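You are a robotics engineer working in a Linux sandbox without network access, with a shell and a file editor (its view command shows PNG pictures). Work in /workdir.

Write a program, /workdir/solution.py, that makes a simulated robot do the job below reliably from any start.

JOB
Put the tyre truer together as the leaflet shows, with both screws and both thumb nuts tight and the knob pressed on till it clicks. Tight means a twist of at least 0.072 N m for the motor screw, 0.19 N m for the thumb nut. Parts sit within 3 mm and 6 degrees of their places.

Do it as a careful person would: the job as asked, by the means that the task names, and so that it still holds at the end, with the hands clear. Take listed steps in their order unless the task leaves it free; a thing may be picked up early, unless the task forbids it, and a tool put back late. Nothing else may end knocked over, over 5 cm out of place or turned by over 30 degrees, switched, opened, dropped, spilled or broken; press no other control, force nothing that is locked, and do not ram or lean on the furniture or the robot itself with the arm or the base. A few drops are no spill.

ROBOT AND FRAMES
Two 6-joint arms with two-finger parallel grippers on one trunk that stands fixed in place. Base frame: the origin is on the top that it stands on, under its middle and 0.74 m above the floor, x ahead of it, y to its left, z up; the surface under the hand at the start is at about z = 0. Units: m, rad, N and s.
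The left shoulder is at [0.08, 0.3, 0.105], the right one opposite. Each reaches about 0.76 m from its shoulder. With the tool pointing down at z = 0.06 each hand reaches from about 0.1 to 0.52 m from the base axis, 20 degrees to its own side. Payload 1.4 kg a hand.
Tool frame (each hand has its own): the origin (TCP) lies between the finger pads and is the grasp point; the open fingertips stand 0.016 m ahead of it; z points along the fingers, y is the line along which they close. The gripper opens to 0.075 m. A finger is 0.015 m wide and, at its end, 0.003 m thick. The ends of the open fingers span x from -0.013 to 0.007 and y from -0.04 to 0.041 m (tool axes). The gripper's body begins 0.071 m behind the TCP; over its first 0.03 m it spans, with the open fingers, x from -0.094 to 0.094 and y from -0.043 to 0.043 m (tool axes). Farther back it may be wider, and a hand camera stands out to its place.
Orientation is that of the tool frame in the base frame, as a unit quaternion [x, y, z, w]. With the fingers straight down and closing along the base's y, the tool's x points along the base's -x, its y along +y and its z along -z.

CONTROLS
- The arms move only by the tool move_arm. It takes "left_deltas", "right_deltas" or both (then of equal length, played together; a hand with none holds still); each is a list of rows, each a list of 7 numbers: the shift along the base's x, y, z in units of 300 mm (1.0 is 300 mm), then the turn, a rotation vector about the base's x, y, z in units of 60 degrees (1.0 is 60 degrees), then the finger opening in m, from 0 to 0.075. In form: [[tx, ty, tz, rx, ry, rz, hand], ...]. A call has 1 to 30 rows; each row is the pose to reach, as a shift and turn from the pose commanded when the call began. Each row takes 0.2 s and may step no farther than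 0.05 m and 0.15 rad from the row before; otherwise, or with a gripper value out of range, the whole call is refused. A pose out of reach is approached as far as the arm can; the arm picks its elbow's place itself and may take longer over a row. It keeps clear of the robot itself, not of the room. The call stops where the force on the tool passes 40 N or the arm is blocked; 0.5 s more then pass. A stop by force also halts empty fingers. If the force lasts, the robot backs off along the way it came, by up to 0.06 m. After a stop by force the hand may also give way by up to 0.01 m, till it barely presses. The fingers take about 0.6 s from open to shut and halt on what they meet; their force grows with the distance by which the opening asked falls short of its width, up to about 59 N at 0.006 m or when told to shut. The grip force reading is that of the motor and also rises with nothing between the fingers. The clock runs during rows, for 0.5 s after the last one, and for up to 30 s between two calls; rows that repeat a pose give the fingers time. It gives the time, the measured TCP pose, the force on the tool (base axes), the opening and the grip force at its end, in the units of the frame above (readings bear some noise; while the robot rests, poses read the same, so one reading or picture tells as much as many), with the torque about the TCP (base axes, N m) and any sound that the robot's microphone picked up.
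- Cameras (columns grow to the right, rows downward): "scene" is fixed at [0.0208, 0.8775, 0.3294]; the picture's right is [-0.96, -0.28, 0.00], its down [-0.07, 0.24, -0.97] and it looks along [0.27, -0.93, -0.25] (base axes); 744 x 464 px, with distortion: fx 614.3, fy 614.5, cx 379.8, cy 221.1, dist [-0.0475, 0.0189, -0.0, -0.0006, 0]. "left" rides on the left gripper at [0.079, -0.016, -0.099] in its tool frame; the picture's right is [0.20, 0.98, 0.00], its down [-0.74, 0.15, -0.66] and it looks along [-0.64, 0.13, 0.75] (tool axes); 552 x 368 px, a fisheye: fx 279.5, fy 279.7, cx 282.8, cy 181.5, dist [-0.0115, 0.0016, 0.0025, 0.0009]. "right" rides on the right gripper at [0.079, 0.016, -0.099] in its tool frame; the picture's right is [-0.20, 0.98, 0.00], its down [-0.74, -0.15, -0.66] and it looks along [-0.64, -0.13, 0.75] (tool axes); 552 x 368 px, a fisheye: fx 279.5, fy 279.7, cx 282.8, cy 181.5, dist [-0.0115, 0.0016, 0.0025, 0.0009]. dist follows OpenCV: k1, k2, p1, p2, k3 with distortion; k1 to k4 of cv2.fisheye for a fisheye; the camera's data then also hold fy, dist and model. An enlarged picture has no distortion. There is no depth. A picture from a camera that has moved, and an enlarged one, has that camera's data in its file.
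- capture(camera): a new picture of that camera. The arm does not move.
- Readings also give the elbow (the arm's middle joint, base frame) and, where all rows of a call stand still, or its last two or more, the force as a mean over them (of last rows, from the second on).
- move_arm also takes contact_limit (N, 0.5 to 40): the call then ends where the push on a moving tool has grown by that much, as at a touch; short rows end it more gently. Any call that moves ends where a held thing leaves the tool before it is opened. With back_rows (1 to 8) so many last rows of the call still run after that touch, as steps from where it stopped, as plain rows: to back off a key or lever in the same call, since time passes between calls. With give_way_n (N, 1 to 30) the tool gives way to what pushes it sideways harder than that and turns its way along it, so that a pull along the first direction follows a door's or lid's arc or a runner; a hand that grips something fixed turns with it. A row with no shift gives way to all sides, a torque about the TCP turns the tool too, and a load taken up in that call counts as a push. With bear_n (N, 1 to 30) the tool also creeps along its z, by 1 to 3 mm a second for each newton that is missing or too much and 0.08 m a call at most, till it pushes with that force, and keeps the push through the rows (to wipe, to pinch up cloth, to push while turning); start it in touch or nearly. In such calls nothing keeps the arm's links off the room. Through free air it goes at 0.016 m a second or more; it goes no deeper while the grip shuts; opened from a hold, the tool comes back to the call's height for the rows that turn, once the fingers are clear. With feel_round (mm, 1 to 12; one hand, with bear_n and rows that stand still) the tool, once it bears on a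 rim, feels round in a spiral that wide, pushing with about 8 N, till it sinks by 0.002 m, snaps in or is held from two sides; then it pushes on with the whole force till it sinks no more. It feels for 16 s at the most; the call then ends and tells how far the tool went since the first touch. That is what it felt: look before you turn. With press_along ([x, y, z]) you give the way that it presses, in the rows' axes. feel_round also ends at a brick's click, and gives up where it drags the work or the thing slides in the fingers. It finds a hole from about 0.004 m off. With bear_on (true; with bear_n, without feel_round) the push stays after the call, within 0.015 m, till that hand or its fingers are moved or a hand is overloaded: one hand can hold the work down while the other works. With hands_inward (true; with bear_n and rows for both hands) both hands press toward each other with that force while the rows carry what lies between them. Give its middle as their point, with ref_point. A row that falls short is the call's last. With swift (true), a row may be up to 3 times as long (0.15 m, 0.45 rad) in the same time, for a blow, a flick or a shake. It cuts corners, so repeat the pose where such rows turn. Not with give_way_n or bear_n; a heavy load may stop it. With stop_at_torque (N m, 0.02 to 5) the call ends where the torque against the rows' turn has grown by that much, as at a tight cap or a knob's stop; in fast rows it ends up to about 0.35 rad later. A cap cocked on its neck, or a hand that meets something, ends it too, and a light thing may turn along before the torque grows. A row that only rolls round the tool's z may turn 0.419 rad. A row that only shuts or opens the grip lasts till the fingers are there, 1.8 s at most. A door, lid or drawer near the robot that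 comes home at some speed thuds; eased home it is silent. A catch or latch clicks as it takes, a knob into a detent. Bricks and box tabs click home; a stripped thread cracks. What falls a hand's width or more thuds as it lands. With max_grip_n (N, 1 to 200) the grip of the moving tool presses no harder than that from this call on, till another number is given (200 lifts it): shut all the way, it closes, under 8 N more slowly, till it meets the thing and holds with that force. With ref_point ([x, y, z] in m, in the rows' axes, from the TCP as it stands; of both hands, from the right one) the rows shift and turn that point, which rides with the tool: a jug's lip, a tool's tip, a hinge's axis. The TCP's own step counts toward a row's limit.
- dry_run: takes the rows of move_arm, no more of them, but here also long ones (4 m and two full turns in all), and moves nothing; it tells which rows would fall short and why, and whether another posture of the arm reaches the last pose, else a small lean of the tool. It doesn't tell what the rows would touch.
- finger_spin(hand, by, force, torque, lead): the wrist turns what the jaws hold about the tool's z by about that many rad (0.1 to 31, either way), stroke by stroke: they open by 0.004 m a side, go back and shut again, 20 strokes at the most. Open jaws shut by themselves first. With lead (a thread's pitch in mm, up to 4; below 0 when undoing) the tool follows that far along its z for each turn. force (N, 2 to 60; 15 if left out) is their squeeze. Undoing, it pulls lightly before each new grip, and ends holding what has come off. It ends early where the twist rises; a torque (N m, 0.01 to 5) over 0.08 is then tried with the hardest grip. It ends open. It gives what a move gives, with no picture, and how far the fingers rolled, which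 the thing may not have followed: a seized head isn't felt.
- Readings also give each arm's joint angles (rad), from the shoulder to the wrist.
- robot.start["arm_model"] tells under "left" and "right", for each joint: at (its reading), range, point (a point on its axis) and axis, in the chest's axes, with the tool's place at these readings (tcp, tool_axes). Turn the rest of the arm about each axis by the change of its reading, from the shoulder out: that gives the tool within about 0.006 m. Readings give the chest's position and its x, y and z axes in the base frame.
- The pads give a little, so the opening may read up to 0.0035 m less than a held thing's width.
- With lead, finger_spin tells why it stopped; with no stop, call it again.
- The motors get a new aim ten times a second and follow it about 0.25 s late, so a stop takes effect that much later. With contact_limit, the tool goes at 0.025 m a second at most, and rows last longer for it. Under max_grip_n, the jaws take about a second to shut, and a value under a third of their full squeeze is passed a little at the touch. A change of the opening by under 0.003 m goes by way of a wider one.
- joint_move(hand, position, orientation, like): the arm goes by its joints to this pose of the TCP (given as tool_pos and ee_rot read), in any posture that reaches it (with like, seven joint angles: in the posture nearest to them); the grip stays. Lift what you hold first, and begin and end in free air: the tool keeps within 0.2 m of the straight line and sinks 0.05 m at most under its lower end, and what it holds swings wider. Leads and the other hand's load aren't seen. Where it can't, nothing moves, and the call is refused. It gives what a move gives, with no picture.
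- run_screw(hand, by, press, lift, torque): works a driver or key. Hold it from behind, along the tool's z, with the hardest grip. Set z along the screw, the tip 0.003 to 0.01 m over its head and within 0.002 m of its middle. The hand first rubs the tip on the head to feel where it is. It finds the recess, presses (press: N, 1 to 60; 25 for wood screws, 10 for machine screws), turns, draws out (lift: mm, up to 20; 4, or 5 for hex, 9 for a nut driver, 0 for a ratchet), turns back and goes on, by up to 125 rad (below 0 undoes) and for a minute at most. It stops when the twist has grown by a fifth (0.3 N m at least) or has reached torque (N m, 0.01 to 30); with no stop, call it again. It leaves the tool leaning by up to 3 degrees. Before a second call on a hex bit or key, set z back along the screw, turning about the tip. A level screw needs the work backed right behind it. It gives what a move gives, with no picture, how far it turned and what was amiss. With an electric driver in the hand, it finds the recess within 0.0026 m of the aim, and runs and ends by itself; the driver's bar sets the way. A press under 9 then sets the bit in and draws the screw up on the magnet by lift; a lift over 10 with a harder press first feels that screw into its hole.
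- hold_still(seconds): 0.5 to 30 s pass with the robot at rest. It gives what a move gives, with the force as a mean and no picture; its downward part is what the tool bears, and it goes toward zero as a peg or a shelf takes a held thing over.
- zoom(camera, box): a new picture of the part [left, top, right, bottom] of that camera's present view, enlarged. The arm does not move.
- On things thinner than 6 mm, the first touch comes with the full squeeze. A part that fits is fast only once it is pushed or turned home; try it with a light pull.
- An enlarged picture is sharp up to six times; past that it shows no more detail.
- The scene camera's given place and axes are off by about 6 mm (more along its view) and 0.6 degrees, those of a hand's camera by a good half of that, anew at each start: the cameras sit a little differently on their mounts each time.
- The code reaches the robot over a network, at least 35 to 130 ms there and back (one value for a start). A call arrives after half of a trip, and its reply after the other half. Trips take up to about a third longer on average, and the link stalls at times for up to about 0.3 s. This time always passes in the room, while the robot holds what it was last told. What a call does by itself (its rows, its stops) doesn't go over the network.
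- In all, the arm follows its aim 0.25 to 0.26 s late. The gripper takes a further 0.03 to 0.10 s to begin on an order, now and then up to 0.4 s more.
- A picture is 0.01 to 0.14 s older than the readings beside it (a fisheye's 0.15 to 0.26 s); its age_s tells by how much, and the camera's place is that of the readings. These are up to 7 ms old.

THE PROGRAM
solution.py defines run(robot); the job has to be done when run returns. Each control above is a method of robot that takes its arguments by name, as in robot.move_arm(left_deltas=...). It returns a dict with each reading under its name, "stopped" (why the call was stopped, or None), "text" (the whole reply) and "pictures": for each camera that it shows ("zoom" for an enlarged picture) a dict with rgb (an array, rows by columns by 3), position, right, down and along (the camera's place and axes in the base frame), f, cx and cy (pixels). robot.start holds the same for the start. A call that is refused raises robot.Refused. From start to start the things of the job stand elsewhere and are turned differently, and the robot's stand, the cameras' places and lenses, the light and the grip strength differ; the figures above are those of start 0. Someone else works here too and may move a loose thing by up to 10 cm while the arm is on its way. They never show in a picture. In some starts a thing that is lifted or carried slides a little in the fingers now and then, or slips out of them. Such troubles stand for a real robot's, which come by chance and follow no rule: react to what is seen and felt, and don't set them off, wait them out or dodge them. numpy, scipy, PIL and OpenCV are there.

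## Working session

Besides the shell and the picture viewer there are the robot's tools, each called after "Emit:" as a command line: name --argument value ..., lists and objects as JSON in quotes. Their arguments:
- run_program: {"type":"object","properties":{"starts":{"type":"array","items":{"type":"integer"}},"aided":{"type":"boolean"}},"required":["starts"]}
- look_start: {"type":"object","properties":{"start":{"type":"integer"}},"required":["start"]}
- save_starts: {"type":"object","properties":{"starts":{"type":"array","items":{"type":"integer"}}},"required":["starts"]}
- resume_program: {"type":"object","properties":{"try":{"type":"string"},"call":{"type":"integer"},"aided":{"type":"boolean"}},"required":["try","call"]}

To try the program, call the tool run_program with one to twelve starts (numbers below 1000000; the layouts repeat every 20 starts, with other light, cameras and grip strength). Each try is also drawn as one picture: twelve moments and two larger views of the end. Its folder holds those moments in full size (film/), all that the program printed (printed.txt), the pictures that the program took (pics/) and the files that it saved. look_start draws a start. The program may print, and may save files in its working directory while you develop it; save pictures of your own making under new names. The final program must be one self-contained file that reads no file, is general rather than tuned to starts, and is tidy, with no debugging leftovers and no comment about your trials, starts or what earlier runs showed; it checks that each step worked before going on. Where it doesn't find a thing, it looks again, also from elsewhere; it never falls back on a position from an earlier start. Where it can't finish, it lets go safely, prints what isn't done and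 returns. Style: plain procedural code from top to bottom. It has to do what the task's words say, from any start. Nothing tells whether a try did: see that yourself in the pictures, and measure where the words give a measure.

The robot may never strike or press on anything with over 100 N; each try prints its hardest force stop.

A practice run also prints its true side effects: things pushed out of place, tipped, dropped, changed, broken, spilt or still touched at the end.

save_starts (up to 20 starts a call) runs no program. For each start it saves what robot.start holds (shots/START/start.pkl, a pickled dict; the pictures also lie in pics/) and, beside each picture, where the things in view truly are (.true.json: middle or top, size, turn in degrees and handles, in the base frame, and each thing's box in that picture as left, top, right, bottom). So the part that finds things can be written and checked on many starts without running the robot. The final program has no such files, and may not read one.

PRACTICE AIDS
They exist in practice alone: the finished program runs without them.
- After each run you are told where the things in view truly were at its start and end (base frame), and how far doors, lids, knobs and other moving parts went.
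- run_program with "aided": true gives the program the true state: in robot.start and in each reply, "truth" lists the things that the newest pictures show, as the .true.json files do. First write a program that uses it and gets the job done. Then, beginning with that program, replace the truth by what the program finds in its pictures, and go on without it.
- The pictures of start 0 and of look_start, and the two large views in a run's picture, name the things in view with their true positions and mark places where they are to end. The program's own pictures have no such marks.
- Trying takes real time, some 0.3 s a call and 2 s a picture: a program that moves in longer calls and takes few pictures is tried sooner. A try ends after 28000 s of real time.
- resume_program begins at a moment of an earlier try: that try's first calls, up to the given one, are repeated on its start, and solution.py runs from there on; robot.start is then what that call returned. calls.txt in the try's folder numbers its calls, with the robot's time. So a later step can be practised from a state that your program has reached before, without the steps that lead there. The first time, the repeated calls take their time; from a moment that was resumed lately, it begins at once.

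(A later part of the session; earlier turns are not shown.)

Emit:
run_program --starts '[0,1,2,3,5,7,8,17,9,10,11,12]'

```text
start 0: the program ran to its end; ended at 892 s after 560 calls; force stops 0; side effects: none; picture: runs/037_start0/film.png
truly, at the start (base frame, m): truer motor middle [0.389, 0.254, 0.027], turned 161.0 degrees; wheel spindle middle [0.475, -0.292, 0.021], turned -177.0 degrees; spindle clamp middle [0.195, 0.158, 0.013], turned 172.0 degrees; abrasive block middle [0.274, -0.212, 0.025], turned -9.0 degrees; motor screw middle [0.464, 0.151, 0.014], turned 57.0 degrees; motor screw middle [0.291, 0.353, 0.014], turned 135.0 degrees; thumb nut middle [0.357, -0.308, 0.013], turned -19.0 degrees; thumb nut middle [0.458, -0.184, 0.013], turned -9.0 degrees; speed knob middle [0.255, 0.203, 0.014], turned -146.0 degrees; stubby screwdriver middle [0.389, 0.371, 0.054], turned 76.0 degrees; truer bed middle [0.378, 0.075, 0.043], turned -90.0 degrees; truer work board middle [0.37, 0.075, 0.02], turned -90.0 degrees; truer leaflet middle [0.645, 0.058, 0.133], turned -91.0 degrees
truly, at the end (base frame, m): truer motor middle [0.46, 0.218, 0.027], turned 143.0 degrees; wheel spindle middle [0.475, -0.289, 0.021], turned -177.0 degrees; spindle clamp middle [0.195, 0.158, 0.013], turned 172.0 degrees; abrasive block middle [0.274, -0.212, 0.025], turned -9.0 degrees; motor screw middle [0.464, 0.151, 0.014], turned 57.0 degrees; motor screw middle [0.291, 0.353, 0.014], turned 135.0 degrees; thumb nut middle [0.357, -0.308, 0.013], turned -19.0 degrees; thumb nut middle [0.458, -0.184, 0.013], turned -9.0 degrees; speed knob middle [0.307, 0.203, 0.02], turned 165.0 degrees; truer bed middle [0.378, 0.075, 0.043],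 turned -90.0 degrees; truer work board middle [0.37, 0.075, 0.02], turned -90.0 degrees; stubby screwdriver middle [0.389, 0.371, 0.054], turned 76.0 degrees; truer leaflet middle [0.645, 0.058, 0.133], turned -91.0 degrees

start 1: the program ran to its end; ended at 891 s after 561 calls; force stops 0; side effects: none; picture: runs/037_start1/film.png
truly, at the start (base frame, m): truer motor middle [0.424, 0.092, 0.027], turned -116.0 degrees; wheel spindle middle [0.434, -0.346, 0.021], turned 173.0 degrees; spindle clamp middle [0.434, -0.229, 0.016], turned -99.0 degrees; abrasive block middle [0.218, -0.372, 0.025], turned -63.0 degrees; motor screw middle [0.26, 0.244, 0.014], turned 44.0 degrees; thumb nut middle [0.206, -0.012, 0.013], turned 77.0 degrees; thumb nut middle [0.343, -0.348, 0.013], turned 126.0 degrees; speed knob middle [0.167, -0.086, 0.014], turned -151.0 degrees; stubby screwdriver middle [0.339, 0.221, 0.054], turned 76.0 degrees; truer bed middle [0.328, -0.075, 0.043], turned -90.0 degrees; truer work board middle [0.32, -0.075, 0.02], turned -90.0 degrees; truer leaflet middle [0.592, -0.075, 0.133], turned -90.0 degrees
truly, at the end (base frame, m): truer motor middle [0.424, 0.092, 0.027], turned -116.0 degrees; wheel spindle middle [0.434, -0.349, 0.021], turned 173.0 degrees; spindle clamp middle [0.434, -0.229, 0.016], turned -99.0 degrees; abrasive block middle [0.218, -0.372, 0.025], turned -63.0 degrees; motor screw middle [0.26, 0.244, 0.014], turned 44.0 degrees; motor screw middle [0.191, -0.19, 0.014], turned -63.0 degrees; thumb nut middle [0.206, -0.012, 0.013], turned 77.0 degrees; thumb nut middle [0.343, -0.348, 0.013], turned 126.0 degrees; speed knob middle [0.167, -0.086, 0.014], turned -150.0 degrees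; truer bed middle [0.328, -0.075, 0.043], turned -90.0 degrees; truer work board middle [0.32, -0.075, 0.02], turned -90.0 degrees; stubby screwdriver middle [0.339, 0.221, 0.054], turned 76.0 degrees; truer leaflet middle [0.592, -0.075, 0.133], turned -90.0 degrees; red tape gun middle [0.149, 0.742, 0.029], turned 2.0 degrees

start 2: the program ran to its end; ended at 878 s after 561 calls; force stops 0; side effects: none; picture: runs/037_start2/film.png
truly, at the start (base frame, m): truer motor middle [0.459, 0.155, 0.027], turned 45.0 degrees; wheel spindle middle [0.488, -0.146, 0.021], turned -88.0 degrees; spindle clamp middle [0.229, -0.284, 0.016], turned 153.0 degrees; abrasive block middle [0.188, -0.138, 0.024], turned -152.0 degrees; motor screw middle [0.511, 0.081, 0.014], turned 45.0 degrees; motor screw middle [0.273, -0.063, 0.014], turned 131.0 degrees; thumb nut middle [0.256, 0.077, 0.013], turned -94.0 degrees; thumb nut middle [0.425, -0.424, 0.013], turned 68.0 degrees; speed knob middle [0.283, 0.258, 0.014], turned -144.0 degrees; stubby screwdriver middle [0.389, 0.271, 0.054], turned 76.0 degrees; truer bed middle [0.378, -0.025, 0.043], turned -90.0 degrees; truer work board middle [0.37, -0.025, 0.02], turned -90.0 degrees; truer leaflet middle [0.645, 0.002, 0.133], turned -90.0 degrees
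truly, at the end (base frame, m): truer motor middle [0.459, 0.155, 0.027], turned 45.0 degrees; wheel spindle middle [0.488, -0.146, 0.021], turned -88.0 degrees; spindle clamp middle [0.229, -0.284, 0.016], turned 153.0 degrees; abrasive block middle [0.188, -0.138, 0.024], turned -152.0 degrees; motor screw middle [0.511, 0.081, 0.014], turned 45.0 degrees; thumb nut middle [0.256, 0.077, 0.013], turned -94.0 degrees; thumb nut middle [0.425, -0.424, 0.013], turned 68.0 degrees; speed knob middle [0.282, 0.258, 0.014], turned -144.0 degrees; stubby screwdriver middle [0.389, 0.271, 0.054], turned 76.0 degrees; truer work board middle [0.37, -0.025, 0.02], turned -90.0 degrees; truer bed middle [0.378, -0.025, 0.043], turned -90.0 degrees; truer leaflet middle [0.645, 0.002, 0.133], turned -90.0 degrees

start 3: the program ran to its end; ended at 888 s after 564 calls; force stops 0; side effects: none; picture: runs/037_start3/film.png
truly, at the start (base frame, m): truer motor middle [0.284, 0.218, 0.027], turned -28.0 degrees; wheel spindle middle [0.483, -0.254, 0.021], turned 49.0 degrees; spindle clamp middle [0.27, -0.246, 0.016], turned -33.0 degrees; abrasive block middle [0.459, -0.383, 0.025], turned 68.0 degrees; motor screw middle [0.375, 0.114, 0.014], turned 92.0 degrees; motor screw middle [0.52, 0.145, 0.014], turned 63.0 degrees; thumb nut middle [0.234, -0.137, 0.013], turned 95.0 degrees; thumb nut middle [0.504, -0.014, 0.013], turned 73.0 degrees; speed knob middle [0.221, 0.142, 0.014], turned 84.0 degrees; stubby screwdriver middle [0.388, 0.271, 0.054], turned 64.0 degrees; truer bed middle [0.378, -0.025, 0.043], turned -90.0 degrees; truer work board middle [0.37, -0.025, 0.02], turned -90.0 degrees; truer leaflet middle [0.642, -0.025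, 0.133], turned -90.0 degrees
truly, at the end (base frame, m): truer motor middle [0.284, 0.218, 0.027], turned -28.0 degrees; wheel spindle middle [0.483, -0.254, 0.021], turned 49.0 degrees; spindle clamp middle [0.27, -0.246, 0.016], turned -33.0 degrees; abrasive block middle [0.459, -0.383, 0.025], turned 68.0 degrees; motor screw middle [0.375, 0.114, 0.014], turned 92.0 degrees; motor screw middle [0.52, 0.145, 0.014], turned 63.0 degrees; thumb nut middle [0.234, -0.137, 0.013], turned 95.0 degrees; thumb nut middle [0.504, -0.014, 0.013], turned 73.0 degrees; speed knob middle [0.221, 0.142, 0.014], turned 83.0 degrees; stubby screwdriver middle [0.388, 0.271, 0.054], turned 64.0 degrees; truer work board middle [0.37, -0.025, 0.02], turned -90.0 degrees; truer bed middle [0.378, -0.025, 0.043], turned -90.0 degrees; truer leaflet middle [0.642, -0.025, 0.133], turned -90.0 degrees

start 5: the program ran to its end; ended at 879 s after 563 calls; force stops 0; side effects: none; picture: runs/037_start5/film.png
truly, at the start (base frame, m): truer motor middle [0.351, 0.213, 0.027], turned -170.0 degrees; wheel spindle middle [0.157, 0.045, 0.021], turned -106.0 degrees; spindle clamp middle [0.26, -0.216, 0.016], turned -117.0 degrees; abrasive block middle [0.427, -0.088, 0.025], turned -121.0 degrees; motor screw middle [0.438, 0.043, 0.014], turned -66.0 degrees; motor screw middle [0.262, 0.401, 0.014], turned 30.0 degrees; thumb nut middle [0.429, 0.19, 0.013], turned 155.0 degrees; thumb nut middle [0.167, -0.186, 0.013], turned 144.0 degrees; speed knob middle [0.406, 0.327, 0.014], turned -104.0 degrees; stubby screwdriver middle [0.339, 0.371, 0.054], turned 76.0 degrees; truer bed middle [0.328, 0.075, 0.043], turned -90.0 degrees; truer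 work board middle [0.32, 0.075, 0.02], turned -90.0 degrees; truer leaflet middle [0.592, 0.075, 0.133], turned -90.0 degrees
truly, at the end (base frame, m): truer motor middle [0.351, 0.213, 0.027], turned -170.0 degrees; wheel spindle middle [0.157, 0.045, 0.021], turned -106.0 degrees; spindle clamp middle [0.26, -0.216, 0.016], turned -117.0 degrees; abrasive block middle [0.427, -0.088, 0.025], turned -121.0 degrees; motor screw middle [0.438, 0.043, 0.014], turned -66.0 degrees; motor screw middle [0.262, 0.401, 0.014], turned 30.0 degrees; thumb nut middle [0.429, 0.19, 0.013], turned 155.0 degrees; thumb nut middle [0.167, -0.186, 0.013], turned 144.0 degrees; speed knob middle [0.419, 0.213, 0.019], turned -103.0 degrees; truer bed middle [0.328, 0.075, 0.043], turned -90.0 degrees; truer work board middle [0.32, 0.075, 0.02], turned -90.0 degrees; stubby screwdriver middle [0.339, 0.371, 0.054], turned 76.0 degrees; truer leaflet middle [0.592, 0.075, 0.133], turned -90.0 degrees

start 7: the program ran to its end; ended at 1835 s after 1145 calls; force stops 0; side effects: none; picture: runs/037_start7/film.png
truly, at the start (base frame, m): truer motor middle [0.203, 0.075, 0.027], turned 62.0 degrees; wheel spindle middle [0.39, -0.125, 0.021], turned 2.0 degrees; spindle clamp middle [0.36, -0.2, 0.016], turned 14.0 degrees; abrasive block middle [0.277, -0.273, 0.025], turned -76.0 degrees; motor screw middle [0.344, 0.305, 0.014], turned -151.0 degrees; thumb nut middle [0.495, -0.176, 0.013], turned 21.0 degrees; thumb nut middle [0.087, -0.083, 0.007], turned 23.0 degrees; speed knob middle [0.441, 0.171, 0.014], turned 5.0 degrees; stubby screwdriver middle [0.388, 0.321, 0.054], turned 67.0 degrees; truer bed middle [0.378, 0.025, 0.043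], turned -90.0 degrees; truer work board middle [0.37, 0.025, 0.02], turned -90.0 degrees; truer leaflet middle [0.642, 0.025, 0.133], turned -90.0 degrees
truly, at the end (base frame, m): truer motor middle [0.407, -0.009, 0.043], turned -89.0 degrees; wheel spindle middle [0.363, 0.023, 0.048], turned -90.0 degrees; spindle clamp middle [0.368, 0.024, 0.063], turned -90.0 degrees; abrasive block middle [0.338, 0.024, 0.041], turned -90.0 degrees; motor screw middle [0.426, 0.006, 0.023], turned -9.0 degrees; motor screw middle [0.426, -0.034, 0.023], turned 13.0 degrees; thumb nut middle [0.373, 0.05, 0.08], turned 29.0 degrees; thumb nut middle [0.373, -0.002, 0.08], turned -60.0 degrees; speed knob middle [0.413, 0.081, 0.05], turned 65.0 degrees; stubby screwdriver middle [0.387, 0.322, 0.054], turned 24.0 degrees; truer work board middle [0.37, 0.025, 0.02], turned -90.0 degrees; truer bed middle [0.374, 0.024, 0.043], turned -90.0 degrees

start 8: the program ran to its end; ended at 2103 s after 1232 calls; force stops 0; side effects: none; picture: runs/037_start8/film.png
truly, at the start (base frame, m): truer motor middle [0.223, 0.22, 0.027], turned 156.0 degrees; wheel spindle middle [0.477, -0.19, 0.021], turned -152.0 degrees; spindle clamp middle [0.37, -0.215, 0.016], turned 60.0 degrees; abrasive block middle [0.463, -0.326, 0.025], turned 2.0 degrees; motor screw middle [0.319, 0.348, 0.014], turned 174.0 degrees; motor screw middle [0.255, 0.137, 0.014], turned -104.0 degrees; thumb nut middle [0.197, -0.175, 0.009], turned 122.0 degrees; thumb nut middle [0.219, 0.048, 0.013], turned -61.0 degrees; speed knob middle [0.255, 0.34, 0.014], turned -112.0 degrees; stubby screwdriver middle [0.389, 0.321, 0.054], turned 76.0 degrees; truer bed middle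 [0.378, 0.025, 0.043], turned -90.0 degrees; truer work board middle [0.37, 0.025, 0.02], turned -90.0 degrees; truer leaflet middle [0.642, 0.025, 0.133], turned -90.0 degrees
truly, at the end (base frame, m): truer motor middle [0.409, -0.008, 0.043], turned -89.0 degrees; wheel spindle middle [0.365, 0.025, 0.048], turned 91.0 degrees; spindle clamp middle [0.369, 0.025, 0.063], turned -89.0 degrees; abrasive block middle [0.34, 0.025, 0.041], turned -89.0 degrees; motor screw middle [0.429, -0.032, 0.023], turned -92.0 degrees; motor screw middle [0.428, 0.008, 0.023], turned 173.0 degrees; thumb nut middle [0.375, -0.001, 0.08], turned -2.0 degrees; thumb nut middle [0.375, 0.051, 0.08], turned -22.0 degrees; speed knob middle [0.414, 0.083, 0.05], turned -52.0 degrees; stubby screwdriver middle [0.388, 0.321, 0.054], turned 23.0 degrees; truer work board middle [0.37, 0.025, 0.02], turned -90.0 degrees; truer bed middle [0.376, 0.025, 0.043], turned -89.0 degrees; red tape gun middle [0.199, 0.842, 0.029], turned 2.0 degrees

start 17: the program ran to its end; ended at 1843 s after 1139 calls; force stops 0; side effects: none; picture: runs/037_start17/film.png
truly, at the start (base frame, m): truer motor middle [0.192, 0.099, 0.026], turned -36.0 degrees; wheel spindle middle [0.409, -0.274, 0.021], turned 173.0 degrees; spindle clamp middle [0.51, 0.12, 0.016], turned -100.0 degrees; abrasive block middle [0.215, -0.227, 0.025], turned 127.0 degrees; motor screw middle [0.308, -0.135, 0.014], turned -49.0 degrees; motor screw middle [0.255, 0.259, 0.014], turned 0.0 degrees; thumb nut middle [0.226, 0.193, 0.013], turned -143.0 degrees; thumb nut middle [0.219, 0.009, 0.013], turned 88.0 degrees; speed knob middle [0.274, 0.199, 0.014], turned 90.0 degrees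; stubby screwdriver middle [0.389, 0.321, 0.054], turned 76.0 degrees; truer bed middle [0.378, 0.025, 0.043], turned -90.0 degrees; truer work board middle [0.37, 0.025, 0.02], turned -90.0 degrees; truer leaflet middle [0.642, 0.025, 0.133], turned -90.0 degrees
truly, at the end (base frame, m): truer motor middle [0.399, -0.005, 0.043], turned -86.0 degrees; wheel spindle middle [0.354, 0.026, 0.048], turned 93.0 degrees; spindle clamp middle [0.359, 0.027, 0.063], turned -87.0 degrees; abrasive block middle [0.329, 0.025, 0.041], turned -87.0 degrees; motor screw middle [0.418, 0.012, 0.023], turned -106.0 degrees; thumb nut middle [0.362, 0.053, 0.08], turned -104.0 degrees; thumb nut middle [0.365, 0.001, 0.08], turned 78.0 degrees; speed knob middle [0.401, 0.086, 0.05], turned 153.0 degrees; stubby screwdriver middle [0.387, 0.321, 0.054], turned 22.0 degrees; truer bed middle [0.365, 0.027, 0.043], turned -87.0 degrees; truer work board middle [0.37, 0.025, 0.02], turned -90.0 degrees; red tape gun middle [0.199, 0.842, 0.029], turned 2.0 degrees

start 9: the program ran to its end; ended at 1246 s after 772 calls; force stops 0; side effects: none; picture: runs/037_start9/film.png
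truly, at the start (base frame, m): truer motor middle [0.416, 0.141, 0.027], turned 16.0 degrees; wheel spindle middle [0.17, -0.156, 0.021], turned 57.0 degrees; spindle clamp middle [0.359, -0.443, 0.016], turned 22.0 degrees; abrasive block middle [0.376, -0.363, 0.025], turned 168.0 degrees; motor screw middle [0.425, -0.067, 0.014], turned -137.0 degrees; motor screw middle [0.227, -0.024, 0.014], turned -71.0 degrees; thumb nut middle [0.192, -0.02, 0.013], turned -106.0 degrees; thumb nut middle [0.18, -0.329, 0.013], turned -86.0 degrees; speed knob middle [0.2, 0.148, 0.014], turned -17.0 degrees; stubby screwdriver middle [0.339, 0.221, 0.054], turned 76.0 degrees; truer bed middle [0.328, -0.075, 0.043], turned -90.0 degrees; truer work board middle [0.32, -0.075, 0.02], turned -90.0 degrees; truer leaflet middle [0.592, -0.075, 0.133], turned -90.0 degrees
truly, at the end (base frame, m): truer motor middle [0.361, -0.109, 0.043], turned -90.0 degrees; wheel spindle middle [0.167, -0.154, 0.021], turned 57.0 degrees; spindle clamp middle [0.359, -0.443, 0.016], turned 22.0 degrees; abrasive block middle [0.376, -0.363, 0.025], turned 168.0 degrees; motor screw middle [0.407, -0.085, 0.014], turned -166.0 degrees; motor screw middle [0.227, -0.024, 0.014], turned -71.0 degrees; thumb nut middle [0.192, -0.02, 0.013], turned -106.0 degrees; thumb nut middle [0.18, -0.329, 0.013], turned -86.0 degrees; speed knob middle [0.2, 0.148, 0.014], turned -17.0 degrees; truer bed middle [0.328, -0.075, 0.043], turned -90.0 degrees; truer work board middle [0.32, -0.075, 0.02], turned -90.0 degrees; stubby screwdriver middle [0.339, 0.221, 0.054], turned 73.0 degrees; truer leaflet middle [0.592, -0.075, 0.133], turned -90.0 degrees; red tape gun middle [0.149, 0.742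, 0.029], turned 2.0 degrees

start 10: the program ran to its end; ended at 924 s after 604 calls; force stops 0; side effects: none; picture: runs/037_start10/film.png
truly, at the start (base frame, m): truer motor middle [0.421, 0.266, 0.027], turned 174.0 degrees; wheel spindle middle [0.138, -0.076, 0.016], turned 25.0 degrees; spindle clamp middle [0.274, -0.36, 0.016], turned 123.0 degrees; abrasive block middle [0.425, -0.261, 0.025], turned -147.0 degrees; motor screw middle [0.473, -0.062, 0.014], turned -179.0 degrees; motor screw middle [0.327, 0.224, 0.014], turned -11.0 degrees; thumb nut middle [0.236, -0.223, 0.013], turned -114.0 degrees; thumb nut middle [0.202, -0.157, 0.013], turned 103.0 degrees; speed knob middle [0.349, 0.178, 0.014], turned -90.0 degrees; stubby screwdriver middle [0.339, 0.321, 0.054], turned 76.0 degrees; truer bed middle [0.328, 0.025, 0.043], turned -90.0 degrees; truer work board middle [0.32, 0.025, 0.02], turned -90.0 degrees; truer leaflet middle [0.592, 0.025, 0.133], turned -90.0 degrees
truly, at the end (base frame, m): truer motor middle [0.361, -0.008, 0.043], turned -90.0 degrees; wheel spindle middle [0.137, -0.073, 0.016], turned 26.0 degrees; spindle clamp middle [0.274, -0.36, 0.016], turned 123.0 degrees; abrasive block middle [0.425, -0.261, 0.025], turned -147.0 degrees; motor screw middle [0.473, -0.062, 0.014], turned -179.0 degrees; motor screw middle [0.341, 0.204, 0.014], turned -10.0 degrees; thumb nut middle [0.236, -0.223, 0.013], turned -114.0 degrees; thumb nut middle [0.202, -0.157, 0.013], turned 103.0 degrees; speed knob middle [0.349, 0.178, 0.014], turned -90.0 degrees; truer bed middle [0.328, 0.025, 0.043], turned -90.0 degrees; truer work board middle [0.32, 0.025, 0.02], turned -90.0 degrees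; stubby screwdriver middle [0.339, 0.321, 0.054], turned 76.0 degrees; truer leaflet middle [0.592, 0.025, 0.133], turned -90.0 degrees

start 11: the program ran to its end; ended at 933 s after 597 calls; force stops 0; side effects: none; picture: runs/037_start11/film.png
truly, at the start (base frame, m): truer motor middle [0.402, 0.222, 0.027], turned -4.0 degrees; wheel spindle middle [0.383, -0.226, 0.021], turned -46.0 degrees; spindle clamp middle [0.285, -0.253, 0.016], turned -63.0 degrees; abrasive block middle [0.506, -0.254, 0.025], turned -76.0 degrees; motor screw middle [0.386, 0.269, 0.014], turned -155.0 degrees; motor screw middle [0.268, 0.004, 0.014], turned 133.0 degrees; thumb nut middle [0.395, -0.334, 0.013], turned 95.0 degrees; thumb nut middle [0.262, 0.071, 0.013], turned 165.0 degrees; speed knob middle [0.244, 0.151, 0.014], turned 46.0 degrees; stubby screwdriver middle [0.389, 0.371, 0.054], turned 76.0 degrees; truer bed middle [0.378, 0.075, 0.043], turned -90.0 degrees; truer work board middle [0.37, 0.075, 0.02], turned -90.0 degrees; truer leaflet middle [0.647, 0.06, 0.133], turned -89.0 degrees
truly, at the end (base frame, m): truer motor middle [0.411, 0.041, 0.043], turned -90.0 degrees; wheel spindle middle [0.386, -0.224, 0.021], turned -46.0 degrees; spindle clamp middle [0.285, -0.253, 0.016], turned -63.0 degrees; abrasive block middle [0.506, -0.254, 0.025], turned -76.0 degrees; motor screw middle [0.386, 0.269, 0.014], turned -155.0 degrees; motor screw middle [0.267, 0.005, 0.014], turned 134.0 degrees; thumb nut middle [0.395, -0.334, 0.013], turned 95.0 degrees; thumb nut middle [0.262, 0.071, 0.013], turned 165.0 degrees; speed knob middle [0.244, 0.151, 0.014], turned 46.0 degrees; truer bed middle [0.378, 0.075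, 0.043], turned -90.0 degrees; truer work board middle [0.37, 0.075, 0.02], turned -90.0 degrees; truer leaflet middle [0.647, 0.06, 0.133], turned -89.0 degrees; stubby screwdriver middle [0.389, 0.371, 0.054], turned 75.0 degrees

start 12: the program ran to its end; ended at 922 s after 600 calls; force stops 0; side effects: none; picture: runs/037_start12/film.png
truly, at the start (base frame, m): truer motor middle [0.222, 0.071, 0.027], turned -136.0 degrees; wheel spindle middle [0.485, -0.228, 0.021], turned 104.0 degrees; spindle clamp middle [0.211, -0.165, 0.013], turned -170.0 degrees; abrasive block middle [0.396, -0.403, 0.025], turned -173.0 degrees; motor screw middle [0.318, 0.256, 0.014], turned -86.0 degrees; motor screw middle [0.474, 0.174, 0.014], turned 98.0 degrees; thumb nut middle [0.228, -0.263, 0.013], turned 111.0 degrees; thumb nut middle [0.26, -0.065, 0.013], turned -118.0 degrees; speed knob middle [0.322, 0.185, 0.014], turned 127.0 degrees; stubby screwdriver middle [0.389, 0.271, 0.054], turned 76.0 degrees; truer bed middle [0.378, -0.025, 0.043], turned -90.0 degrees; truer work board middle [0.37, -0.025, 0.02], turned -90.0 degrees; truer leaflet middle [0.642, -0.025, 0.133], turned -90.0 degrees
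truly, at the end (base frame, m): truer motor middle [0.411, -0.058, 0.043], turned -90.0 degrees; wheel spindle middle [0.482, -0.229, 0.021], turned 104.0 degrees; spindle clamp middle [0.211, -0.165, 0.013], turned -171.0 degrees; abrasive block middle [0.396, -0.403, 0.025], turned -173.0 degrees; motor screw middle [0.318, 0.256, 0.014], turned -86.0 degrees; motor screw middle [0.464, 0.177, 0.01], turned 82.0 degrees; thumb nut middle [0.228, -0.263, 0.013], turned 111.0 degrees; thumb nut middle [0.26, -0.065, 0.013], turned -118.0 degrees; speed knob middle [0.322, 0.185, 0.014], turned 127.0 degrees; stubby screwdriver middle [0.389, 0.271, 0.054], turned 75.0 degrees; truer bed middle [0.378, -0.025, 0.043], turned -90.0 degrees; truer work board middle [0.37, -0.025, 0.02], turned -90.0 degrees; truer leaflet middle [0.642, -0.025, 0.133], turned -90.0 degrees
```

```bash
cd /workdir; for n in 7 8 17; do echo == $n; grep -E "UNDO|TROUBLE|snugged|strokes|Error" runs/037_start$n/log.txt | cut -c1-220; done; for n in 0 1 9 12; do echo == $n; grep -E "DROP|TROUBLE| T |Error|PLAN" runs/037_start$n/log.txt | cut -c1-150 | head -24; done
```

```text
== 7
497 strokes left 135.0 lean 0.18 yaw 29.99
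1020   snugged True height 0.27 free 0.04
1061 UNDO screw [ 0.06 -0.24 -0.14 -0.18 -0.17 -0.14 -0.18 -0.15 -0.16 -0.23 -0.13 -0.21 -0.11 -0.15 -0.18 -0.11] open [-0.02 -0.07 -0.07]
1062 strokes left 135.0 lean 0.18 yaw 28.07
1116   snugged True height 0.18 free 0.06
1202 strokes right 172.5 lean 0.1 yaw 95.95
1644   snugged True height -0.28 free 0.04
1689 UNDO screw [ 0.01 -0.19 -0.18 -0.17 -0.19 -0.18 -0.16 -0.2  -0.15 -0.1  -0.21 -0.1  -0.18 -0.07 -0.09 -0.06] open [-0.25 -0.54 -0.62]
1690 strokes right 172.5 lean 0.1 yaw 96.23
1737   snugged True height -0.1 free 0.06
2034 strokes left 195.0 lean 0.1 yaw 68.27
2470   snugged False height 0.64 free 0.05
2562   snugged False height 0.46 free 0.05
2591   snugged True height 0.29 free 0.05
2615 UNDO nut [ 0.05 -0.03 -0.07 -0.26 -0.21 -0.2  -0.15 -0.19 -0.23 -0.19 -0.12 -0.19 -0.15 -0.14 -0.1  -0.12] open [-0.09 -0.03 -0.08]
2617 strokes left 195.0 lean 0.1 yaw 68.61
2661   snugged True height 0.04 free 0.06
2719 strokes right 157.5 lean 0.1 yaw 98.58
3003   snugged False height 0.9 free 0.07
3033   snugged True height -0.06 free 0.07
3059 UNDO nut [ 0.01 -0.05 -0.12 -0.14 -0.18 -0.23 -0.22 -0.17 -0.17 -0.22 -0.17 -0.16 -0.26 -0.2  -0.21 -0.16] open [-0.03 -0.02 -0.03]
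3060 strokes right 180.0 lean 0.1 yaw 112.93
3099   snugged True height -0.15 free 0.06
== 8
499 strokes left 135.0 lean 0.18 yaw 29.97
988   snugged True height -0.25 free 0.04
1023 UNDO screw [ 0.03 -0.11 -0.13 -0.16 -0.15 -0.19 -0.12 -0.13 -0.17 -0.2  -0.13 -0.18 -0.17 -0.15 -0.15 -0.1 ] open [-0.08 -0.03 -0.07]
1024 strokes left 135.0 lean 0.18 yaw 29.54
1077   snugged True height 0.0 free 0.06
1096 TROUBLE the screw is not where it was
1336 strokes right 127.5 lean 0.26 yaw 97.08
1836   snugged True height -0.16 free 0.05
1888 UNDO screw [ 0.06 -0.18 -0.08 -0.14 -0.15 -0.19 -0.19 -0.11 -0.12 -0.14 -0.16 -0.09 -0.07 -0.13 -0.14 -0.12] open [-0.35 -0.56 -0.71]
1888 strokes right 127.5 lean 0.26 yaw 97.21
1943   snugged True height -0.12 free 0.06
2277 strokes left 195.0 lean 0.0 yaw 76.18
2615   snugged True height 0.62 free 0.06
2642 UNDO nut [-0.01 -0.1  -0.14 -0.15 -0.2  -0.35 -0.21 -0.35 -0.17 -0.28 -0.18 -0.22 -0.31 -0.27 -0.27 -0.17] open [-0.05  0.    0.01]
2643 strokes left 195.0 lean 0.0 yaw 76.45
2676   snugged True height 0.39 free 0.06
2686 TROUBLE the nut is not where it was
2828 strokes left 165.0 lean 0.1 yaw 38.49
3133   snugged True height 0.07 free 0.07
3165 UNDO nut [ 0.01 -0.04 -0.11 -0.12 -0.2  -0.22 -0.24 -0.32 -0.29 -0.28 -0.36 -0.21 -0.24 -0.26 -0.26 -0.33] open [-0.04 -0.02 -0.02]
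3166 strokes left 165.0 lean 0.1 yaw 38.24
3213   snugged True height 0.03 free 0.06
== 17
330 TROUBLE the motor slipped in the fingers
679 strokes left 135.0 lean 0.18 yaw 29.92
1154   snugged False height 1.42 free 0.06
1298   snugged True height 0.17 free 0.06
1336 UNDO screw [ 0.02 -0.13 -0.13 -0.11 -0.11 -0.16 -0.1  -0.11 -0.11 -0.12 -0.1  -0.1  -0.09 -0.05 -0.1  -0.07] open [-0.05 -0.02 -0.05]
1337 strokes left 172.5 lean 0.1 yaw 71.2
1383   snugged True height 0.02 free 0.06
1452 strokes right 172.5 lean 0.1 yaw 93.7
1949   snugged True height -0.37 free 0.06
2007 UNDO screw [ 0.02 -0.14 -0.2  -0.19 -0.26 -0.18 -0.17 -0.14 -0.21 -0.13 -0.16 -0.12 -0.1  -0.45 -0.61 -0.69] open [-0.78 -0.78 -0.74]
2008 strokes right 172.5 lean 0.1 yaw 94.11
2067   snugged True height -0.09 free 0.06
2336 strokes left 195.0 lean 0.0 yaw 71.39
2672   snugged True height 0.58 free 0.06
2698 UNDO nut [-0.04  0.18  0.02 -0.03 -0.13 -0.13 -0.2  -0.17 -0.18 -0.17 -0.15 -0.29 -0.26 -0.13 -0.21 -0.15] open [-0.03 -0.05  0.02]
2699 strokes left 195.0 lean 0.0 yaw 71.43
2735   snugged True height 0.63 free 0.06
2790 strokes left 195.0 lean 0.1 yaw 63.91
3046   snugged False height 0.84 free 0.04
3089   snugged True height 0.28 free 0.04
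3110 UNDO nut [ 0.12  0.13  0.03 -0.12 -0.18 -0.21 -0.25 -0.26 -0.21 -0.24 -0.23 -0.27 -0.22 -0.18 -0.21 -0.14] open [-0.02 -0.03 -0.03]
3111 strokes left 195.0 lean 0.1 yaw 63.71
3144   snugged True height 0.36 free 0.06
== 0
235 DROP knob row 13 of 29 at [304.39 206.56 102.83] None
237 DROP knob row 1 of 3 at [337.  200.  102.2] None
238 DROP knob row 1 of 3 at [338.  199.8 102.3] None
239 DROP knob row 1 of 3 at [338.  199.7 102.3] None
240 DROP knob row 1 of 3 at [338.  199.7 102.3] None
242 DROP knob row 2 of 3 at [338.  199.6 102.3] None
244 DROP knob row 1 of 3 at [338.  199.6 102.4] None
245 DROP knob row 1 of 3 at [338.  199.5 102.4] None
246 DROP knob row 1 of 3 at [338.  199.5 102.4] None
246 DROP knob row 2 of 3 at [338.  199.4 102.4] None
248 DROP knob row 1 of 3 at [338.3 199.6 102.4] None
249 DROP knob row 1 of 3 at [338.3 199.8 102.4] None
250 DROP knob row 1 of 3 at [338.3 199.5 102.4] None
251 DROP knob row 1 of 3 at [338.3 199.6 102.4] None
253 DROP knob row 1 of 3 at [338.3 199.5 102.4] None
254 DROP knob row 1 of 3 at [338.3 199.5 102.4] None
255 DROP knob row 1 of 3 at [338.2 199.3 102.4] None
256 DROP knob row 1 of 3 at [338.4 199.6 102.4] None
257 DROP knob row 1 of 3 at [338.2 199.4 102.4] None
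259 DROP knob row 1 of 3 at [338.3 199.5 102.4] None
260 DROP knob row 1 of 3 at [338.2 199.3 102.5] None
261 DROP knob row 1 of 3 at [338.3 199.4 102.5] None
262 DROP knob row 1 of 3 at [338.3 199.4 102.5] None
263 DROP knob row 1 of 3 at [338.3 199.4 102.5] None
== 1
219 DROP knob row 5 of 15 at [165.17 -82.99  97.2 ] None
220 DROP knob row 2 of 3 at [259.  -31.5 108.6] None
222 DROP knob row 1 of 3 at [259.7 -30.8 108.7] None
223 DROP knob row 2 of 3 at [259.7 -30.8 108.6] None
224 DROP knob row 1 of 3 at [259.7 -30.8 108.6] None
225 DROP knob row 1 of 3 at [259.7 -30.9 108.6] None
227 DROP knob row 1 of 3 at [259.8 -30.9 108.6] None
228 DROP knob row 1 of 3 at [259.8 -31.  108.6] None
229 DROP knob row 1 of 3 at [259.9 -31.  108.5] None
230 DROP knob row 1 of 3 at [259.9 -31.  108.6] None
232 DROP knob row 1 of 3 at [259.9 -31.  108.6] None
233 DROP knob row 1 of 3 at [259.9 -31.  108.5] None
234 DROP knob row 1 of 3 at [259.8 -31.  108.5] None
234 DROP knob row 1 of 3 at [259.7 -30.9 108.5] None
236 DROP knob row 1 of 3 at [259.7 -30.9 108.5] None
238 DROP knob row 1 of 3 at [259.7 -30.9 108.5] None
239 DROP knob row 1 of 3 at [259.9 -30.9 108.5] None
240 DROP knob row 1 of 3 at [259.8 -30.9 108.6] None
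241 DROP knob row 1 of 3 at [259.8 -30.9 108.6] None
243 DROP knob row 1 of 3 at [259.8 -30.9 108.6] None
244 DROP knob row 1 of 3 at [259.8 -31.  108.6] None
245 DROP knob row 1 of 3 at [260.  -30.9 108.6] None
246 DROP knob row 1 of 3 at [259.9 -31.  108.6] None
247 DROP knob row 2 of 3 at [260.1 -30.9 108.6] None
== 9
168 PLAN motor left 7 0.2 0.4 stage [369.32 137.49   6.  ] t 90.8
231 PLAN motor right 3 1.0 1.1 stage False t 125.3
245 TROUBLE the motor is not where it was
372 PLAN motor left 7 0.2 0.3 stage [228.35 270.08   6.  ] t 215.8
443 PLAN motor left 3 0.2 1.8 stage False t 268.3
448 TROUBLE the arm was stopped on its way
560 PLAN motor left 0 0.0 0.4 stage [370.3   99.15   6.  ] t 346.3
623 PLAN motor right 2 1.8 0.5 stage False t 393.1
711 PLAN screw right 0 0.4 1.3 stage False t 441.3
744 DROP screw row 9 of 26 at [406.76 -87.27  86.44] None
745 DROP screw row 1 of 3 at [392.3 -94.   85.9] None
746 DROP screw row 1 of 3 at [391.6 -95.   85.3] None
747 DROP screw row 1 of 3 at [391.6 -95.1  85.3] None
748 DROP screw row 1 of 3 at [391.7 -95.1  85.3] None
749 DROP screw row 1 of 3 at [391.7 -95.1  85.4] None
751 DROP screw row 1 of 3 at [391.8 -95.2  85.4] None
752 DROP screw row 1 of 3 at [391.8 -95.2  85.4] None
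753 DROP screw row 1 of 3 at [391.6 -94.9  85.5] None
754 DROP screw row 1 of 3 at [391.8 -95.2  85.5] None
755 DROP screw row 1 of 3 at [392.1 -94.4  86. ] None
756 DROP screw row 1 of 3 at [391.5 -95.2  85.9] None
758 DROP screw row 1 of 3 at [392.  -94.5  87.8] None
759 DROP screw row 1 of 3 at [391.8 -95.   86.7] None
760 DROP screw row 1 of 3 at [391.9 -94.9  87.1] None
== 12
196 PLAN motor right 1 0.7 0.3 stage False t 91.7
291 PLAN screw left 4 0.5 3.1 stage False t 134.8
329 DROP screw row 4 of 43 at [470.24 163.32  89.1 ] None
330 DROP screw row 1 of 3 at [464.1 160.2 103.6] None
331 DROP screw row 1 of 3 at [464.4 159.2 104.8] None
332 DROP screw row 1 of 3 at [464.1 159.4 103.7] None
333 DROP screw row 1 of 3 at [464.3 159.5 103.3] None
335 DROP screw row 1 of 3 at [464.1 159.3 102.8] None
336 DROP screw row 1 of 3 at [464.3 159.2 102.9] None
337 DROP screw row 1 of 3 at [464.3 159.1 103. ] None
338 DROP screw row 1 of 3 at [464.3 159.2 103.1] None
339 DROP screw row 1 of 3 at [464.4 159.  103.1] None
340 DROP screw row 1 of 3 at [464.3 159.1 102.5] None
342 DROP screw row 1 of 3 at [464.3 159.1 102.5] None
344 DROP screw row 1 of 3 at [464.2 159.1 102.5] None
345 DROP screw row 1 of 3 at [464.4 159.2 101.9] None
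346 DROP screw row 1 of 3 at [464.3 158.9 102.1] None
347 DROP screw row 1 of 3 at [464.3 158.9 102.1] None
348 DROP screw row 1 of 3 at [464.3 158.8 102.1] None
349 DROP screw row 1 of 3 at [464.3 159.1 102.1] None
351 DROP screw row 1 of 3 at [464.3 158.9 102.1] None
352 DROP screw row 1 of 3 at [464.3 158.8 102.1] None
353 DROP screw row 1 of 3 at [464.3 159.  102.1] None
355 DROP screw row 1 of 3 at [464.3 158.8 102.2] None
```

```bash
cd /workdir; python - <<'EOF'
import re,glob
for d in sorted(glob.glob('runs/03[67]_start*')):
    L=open(d+'/log.txt').read().split('\n');kind=None;seq=[];out=[]
    for l in L:
        m=re.search(r'PLAN (\w+)',l)
        if m:kind=m.group(1)
        m=re.search(r'snug \[\s*(\S+)\s+(\S+)\s+(\S+?)\s*\]',l)
        if m:seq.append(float(m.group(3)))
        m=re.search(r'snugged (\w+) height (\S+) free (\S+)',l)
        if m:
            if kind=='nut' and m.group(1)=='True':print(d[5:],m.group(2),m.group(3),' '.join(f'{int(round(x*100))}' for x in seq))
            seq=[]
EOF
grep -E "      bed|stroke |UNDO|PLAN|snugged" runs/037_start17/log.txt | awk '/bed/{gsub(/[\[\]]/," ");x+=$3;y+=$4;a+=$5;next} {print substr($0,1,70), "   bedsum", x,y,a}' | awk 'NR%2==0' | cut -c1-130 | head -70
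```

```text
036_start32 0.27 0.05 3 10 15 16 25 12 25 33
036_start32 0.29 0.07 2 11 21 18 23 26 29 29 39
036_start33 0.42 0.06 1 12 26 29 28 24 25 32 36
036_start33 0.81 0.07 9 21 19 23 22 30 41
036_start34 -0.35 0.05 18 16 22 19 18 33
036_start34 -0.27 0.06 16 17 14 14 20 17 17 12 16 19 25 34
036_start35 0.23 0.06 18 27 27 28 20 18 25 20 21 13 20 11 10 24 32 28 28 30 32 34
036_start35 0.5 0.07 13 16 24 21 24 29 26 38
036_start36 0.2 0.05 20 18 21 30 24 26 31 30 34
036_start36 0.33 0.06 13 21 24 27 26 30 24 36
036_start38 0.29 0.07 18 23 30 24 27 30 27 29 28 38
036_start38 0.32 0.06 2 -4 16 30 25 30 21 19 23 30 28 29 29 31 35
036_start39 0.81 0.06 5 16 19 23 34
036_start39 0.56 0.06 3 -4 4 16 21 19 22 27 34
036_start44 0.46 0.04 5 8 25 21 22 17 24 34
036_start44 0.61 0.06 16 24 27 25 19 25 25 36
036_start45 0.28 0.04 7 13 31 24 19 26 25 41
036_start45 0.14 0.04 7 30 19 18 19 24 19 24 27 20 21 14 15 14 16 15 22 25 28 28 34
036_start46 0.76 0.06 11 23 25 23 23 29 37
036_start46 0.66 0.06 11 17 29 21 22 18 32 36
037_start17 0.58 0.06 9 11 14 17 14 15 16 19 25 33
037_start17 0.63 0.06 15 30 28 26 24 31 41
037_start17 0.28 0.04 26 18 31 18 25 21 28 18 23 25 30 37
037_start17 0.36 0.06 10 21 29 32 29 22 48
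037_start7 0.29 0.05 10 13 13 15 11 10 15 20 33
037_start7 0.04 0.06 11 13 9 25 28 18 14 19 33 28 28 35
037_start7 -0.06 0.07 23 29 20 23 20 39
037_start7 -0.15 0.06 19 20 14 17 17 12 6 5 13 24 24 39
037_start8 0.62 0.06 7 28 26 30 19 26 23 23 25 41
037_start8 0.39 0.06 18 25 36
037_start8 0.07 0.07 11 17 23 25 22 28 31 30 25 29 32 34
037_start8 0.03 0.06 10 23 20 21 17 13 11 29 22 28 29 32 33 39
296 PLAN motor right 1 0.3 1.1 stage False t 130.3    bedsum -0.26 -0.08 -0.84
515 PLAN motor left 1 0.0 0.5 stage False t 283.9    bedsum -0.26 -0.08 -0.84
711   stroke 1 height 5.09 twist [-0.02  0.    0.02] F [ 1.9 -1.5  0.5    bedsum -0.6 -0.16 -0.38
775   stroke 3 height 4.37 twist [0.16 0.   0.08] F [ 1.5 -1.4  0.8] g    bedsum -0.31 -0.2 3.25
840   stroke 5 height 3.84 twist [-0.01  0.06  0.03] F [ 1.8 -2.5  1.5    bedsum -0.33 -0.26 3.62
906   stroke 7 height 3.24 twist [-0.1   0.03  0.1 ] F [-6.   3.3 -0.7    bedsum -1.59 -0.32 -11.99
967   stroke 9 height 2.66 twist [-0.2   0.08  0.08] F [-1.1  0.8  0.8    bedsum -3.23 -0.46 -31.17
1033   stroke 11 height 1.91 twist [0.06 0.19 0.1 ] F [ 2.2 -2.1  1.6]    bedsum -3.22 -0.75 -38.03
1154   snugged False height 1.42 free 0.06    bedsum -4.26 -0.79 -51.13
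1221   stroke 15 height 0.68 twist [-0.15  0.09  0.  ] F [-0.5  1.4  0    bedsum -4.04 -0.92 -50.21
1275   stroke 17 height 0.28 twist [ 0.01  0.   -0.11] F [0.  0.3 0.5]    bedsum -5.16 -1.09 -65.87
1336 UNDO screw [ 0.02 -0.13 -0.13 -0.11 -0.11 -0.16 -0.1  -0.11 -0.11    bedsum -5.31 -0.96 -65.54
1383   snugged True height 0.02 free 0.06    bedsum -5.42 -1.28 -65.63
1490   stroke 1 height 4.5 twist [-0.08  0.02  0.09] F [3.3 1.8 2.5] g    bedsum -5.05 -0.53 -67.01
1549   stroke 3 height 3.74 twist [-0.1  -0.06  0.01] F [-2.7 -2.9 -0.    bedsum -4.84 -0.49 -65.69
1615   stroke 5 height 2.92 twist [ 0.02 -0.04  0.06] F [ 1.4 -1.   0.    bedsum -4.75 -0.56 -64.86
1671   stroke 7 height 2.19 twist [-0.06 -0.05  0.06] F [3.  1.9 0.8]     bedsum -4.85 -0.72 -63.49
1744   stroke 9 height 1.48 twist [-0.07 -0.04  0.01] F [ 0.1 -1.2  0.    bedsum -4.67 -0.63 -62.05
1839   stroke 11 height 0.74 twist [0.06 0.09 0.09] F [ 1.1 -1.8  1. ]    bedsum -4.49 -0.79 -60.3
1924   stroke 13 height -0.04 twist [-0.18  0.11 -0.1 ] F [-1.7 -1.  -    bedsum -4.44 -0.8 -58.82
2007 UNDO screw [ 0.02 -0.14 -0.2  -0.19 -0.26 -0.18 -0.17 -0.14 -0.21    bedsum -4.26 -1.05 -58.37
2067   snugged True height -0.09 free 0.06    bedsum -13.41 0.88 67.29
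2164 PLAN clamp left 1 1.4 0.5 stage False t 1109.8    bedsum -13.28 0.73 64.89
2380   stroke 1 height 5.3 twist [0.12 0.21 0.08] F [ 3.2 -2.4  3.4] g    bedsum -13.2 0.65 68.84
2444   stroke 3 height 4.21 twist [-0.03  0.15  0.07] F [ 2.2 -2.2  2.    bedsum -13.14 0.64 67.55
2504   stroke 5 height 3.61 twist [0.03 0.19 0.05] F [ 2.3 -1.8  1.3]     bedsum -13.2 0.68 68.08
2551   stroke 7 height 2.51 twist [-0.04  0.1   0.05] F [-1.4  1.9  1.    bedsum -13.26 0.75 68.07
2591   stroke 9 height 1.87 twist [-0.06  0.07  0.02] F [ 3.6 -3.2  2.    bedsum -13.39 0.79 68.56
2635   stroke 11 height 1.11 twist [-0.15  0.    0.07] F [-0.7  0.   1    bedsum -13.25 0.86 68.62
2672   snugged True height 0.58 free 0.06    bedsum -13.52 0.86 69.34
2717   stroke 1 height 0.6 twist [ 0.13 -0.16 -0.13] F [ 2.9 -2.5  2.5    bedsum -13.62 0.9 69.6
2738 PLAN nut left 2 0.1 0.4 stage False t 1451.3    bedsum -13.53 0.95 69.85
2835   stroke 2 height 4.71 twist [-0.01  0.12  0.07] F [ 7.5 -7.8  6.    bedsum -13.64 0.96 68.65
2868   stroke 4 height 3.79 twist [0.   0.13 0.  ] F [ 7.4 -6.1  3.7]     bedsum -13.67 1.08 68.08
2906   stroke 6 height 2.73 twist [-0.11 -0.16  0.04] F [ 2.3 -1.2  0.    bedsum -13.8 1.03 67.8
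2949   stroke 8 height 1.94 twist [0.11 0.08 0.06] F [ 2.  -2.9  2.3]     bedsum -13.82 1.17 67.06
2993   stroke 10 height 1.21 twist [-0.05 -0.07  0.05] F [ 1.9 -2.2  0    bedsum -13.88 1.14 65.92
3067   stroke 12 height 0.85 twist [-0.1  -0.03  0.16] F [ 2.  -2.5  2    bedsum -13.88 1.23 65.7
3110 UNDO nut [ 0.12  0.13  0.03 -0.12 -0.18 -0.21 -0.25 -0.26 -0.21 -    bedsum -13.96 1.2 65.51
3144   snugged True height 0.36 free 0.06    bedsum -13.46 1.72 51.85
```

```bash
cd /workdir; python - <<'EOF'
import re,glob
for d in sorted(glob.glob('runs/03[67]_start*')):
    L=open(d+'/log.txt').read().split('\n');kind=None;seq=[];out=[];last=''
    for l in L:
        m=re.search(r'PLAN (\w+)',l)
        if m:kind=m.group(1)
        m=re.search(r'stroke \d+ height (\S+) twist \[\s*(\S+)\s+(\S+)\s+(\S+?)\s*\]',l)
        if m:last=m.group(1)+' '+m.group(4)
        m=re.search(r'snug \[\s*(\S+)\s+(\S+)\s+(\S+?)\s*\]',l)
        if m:seq.append(float(m.group(3)))
        m=re.search(r'snugged (\w+) height (\S+) free (\S+)',l)
        if m:
            if kind=='screw':print(d[5:],'before',last,'|',m.group(1),m.group(2),m.group(3),' '.join(f'{int(round(x*100))}' for x in seq))
            seq=[]
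EOF
```

```text
036_start32 before 0.09 -0.13 | True 0.18 0.05 22 19 20
036_start32 before -0.1 -0.11 | True -0.11 0.05 16 24 27
036_start33 before 0.27 -0.1 | True 0.15 0.06 19 28 14 25
036_start33 before 0.29 -0.05 | True -0.01 0.05 23 23 17
036_start34 before 0.15 -0.11 | True 0.03 0.07 18 20 28
036_start34 before -0.66 -0.13 | True -0.48 0.06 16 26 31
036_start35 before 0.42 -0.06 | True 0.06 0.05 21 22 17
036_start35 before -0.02 -0.06 | True -0.07 0.06 18 24 28
036_start36 before 0.45 -0.07 | True -0.0 0.05 24 21 34
036_start36 before 0.18 -0.07 | True -0.11 0.06 20 17 16
036_start38 before 0.33 -0.06 | True 0.17 0.06 19 8 12 16 17
036_start38 before -0.02 -0.13 | True -0.1 0.06 19 18 23
036_start39 before 0.37 0.13 | True 0.12 0.06 14 23 20 21
036_start39 before 0.43 -0.08 | True 0.33 0.05 22 20 24
036_start44 before 0.23 -0.11 | True 0.06 0.04 14 22 22
036_start44 before -0.0 -0.11 | True -0.09 0.06 23 28 26
036_start45 before 0.28 -0.11 | True 0.18 0.07 15 24 21 32
036_start45 before 0.1 -0.06 | True 0.04 0.06 24 23 18
036_start46 before 0.49 -0.1 | True 0.11 0.06 26 23 25
036_start46 before -0.12 -0.1 | True -0.14 0.05 17 26 29
037_start17 before 1.74 0.03 | False 1.42 0.06 5 10 9 9 7 10 6 11 14 11 8 0 8 7 7 3 4 13 8 12 7 11 8
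037_start17 before 0.28 -0.11 | True 0.17 0.06 16 20 24
037_start17 before 0.02 -0.08 | True 0.02 0.06 19 20 26
037_start17 before -0.04 -0.1 | True -0.37 0.06 28 24 21
037_start17 before 0.32 -0.15 | True -0.09 0.06 17 22 28
037_start7 before 0.27 -0.09 | True 0.27 0.04 21 28 27
037_start7 before 1.04 -0.15 | True 0.18 0.06 27 30 34
037_start7 before 0.11 -0.11 | True -0.28 0.04 28 26 18
037_start7 before -0.15 -0.21 | True -0.1 0.06 17 17 22
037_start8 before 0.22 -0.07 | True -0.25 0.04 10 29 30 28
037_start8 before 0.17 -0.2 | True 0.0 0.06 21 24 28
037_start8 before -0.08 -0.07 | True -0.16 0.05 16 28 21
037_start8 before -0.16 -0.15 | True -0.12 0.06 25 20 22
```

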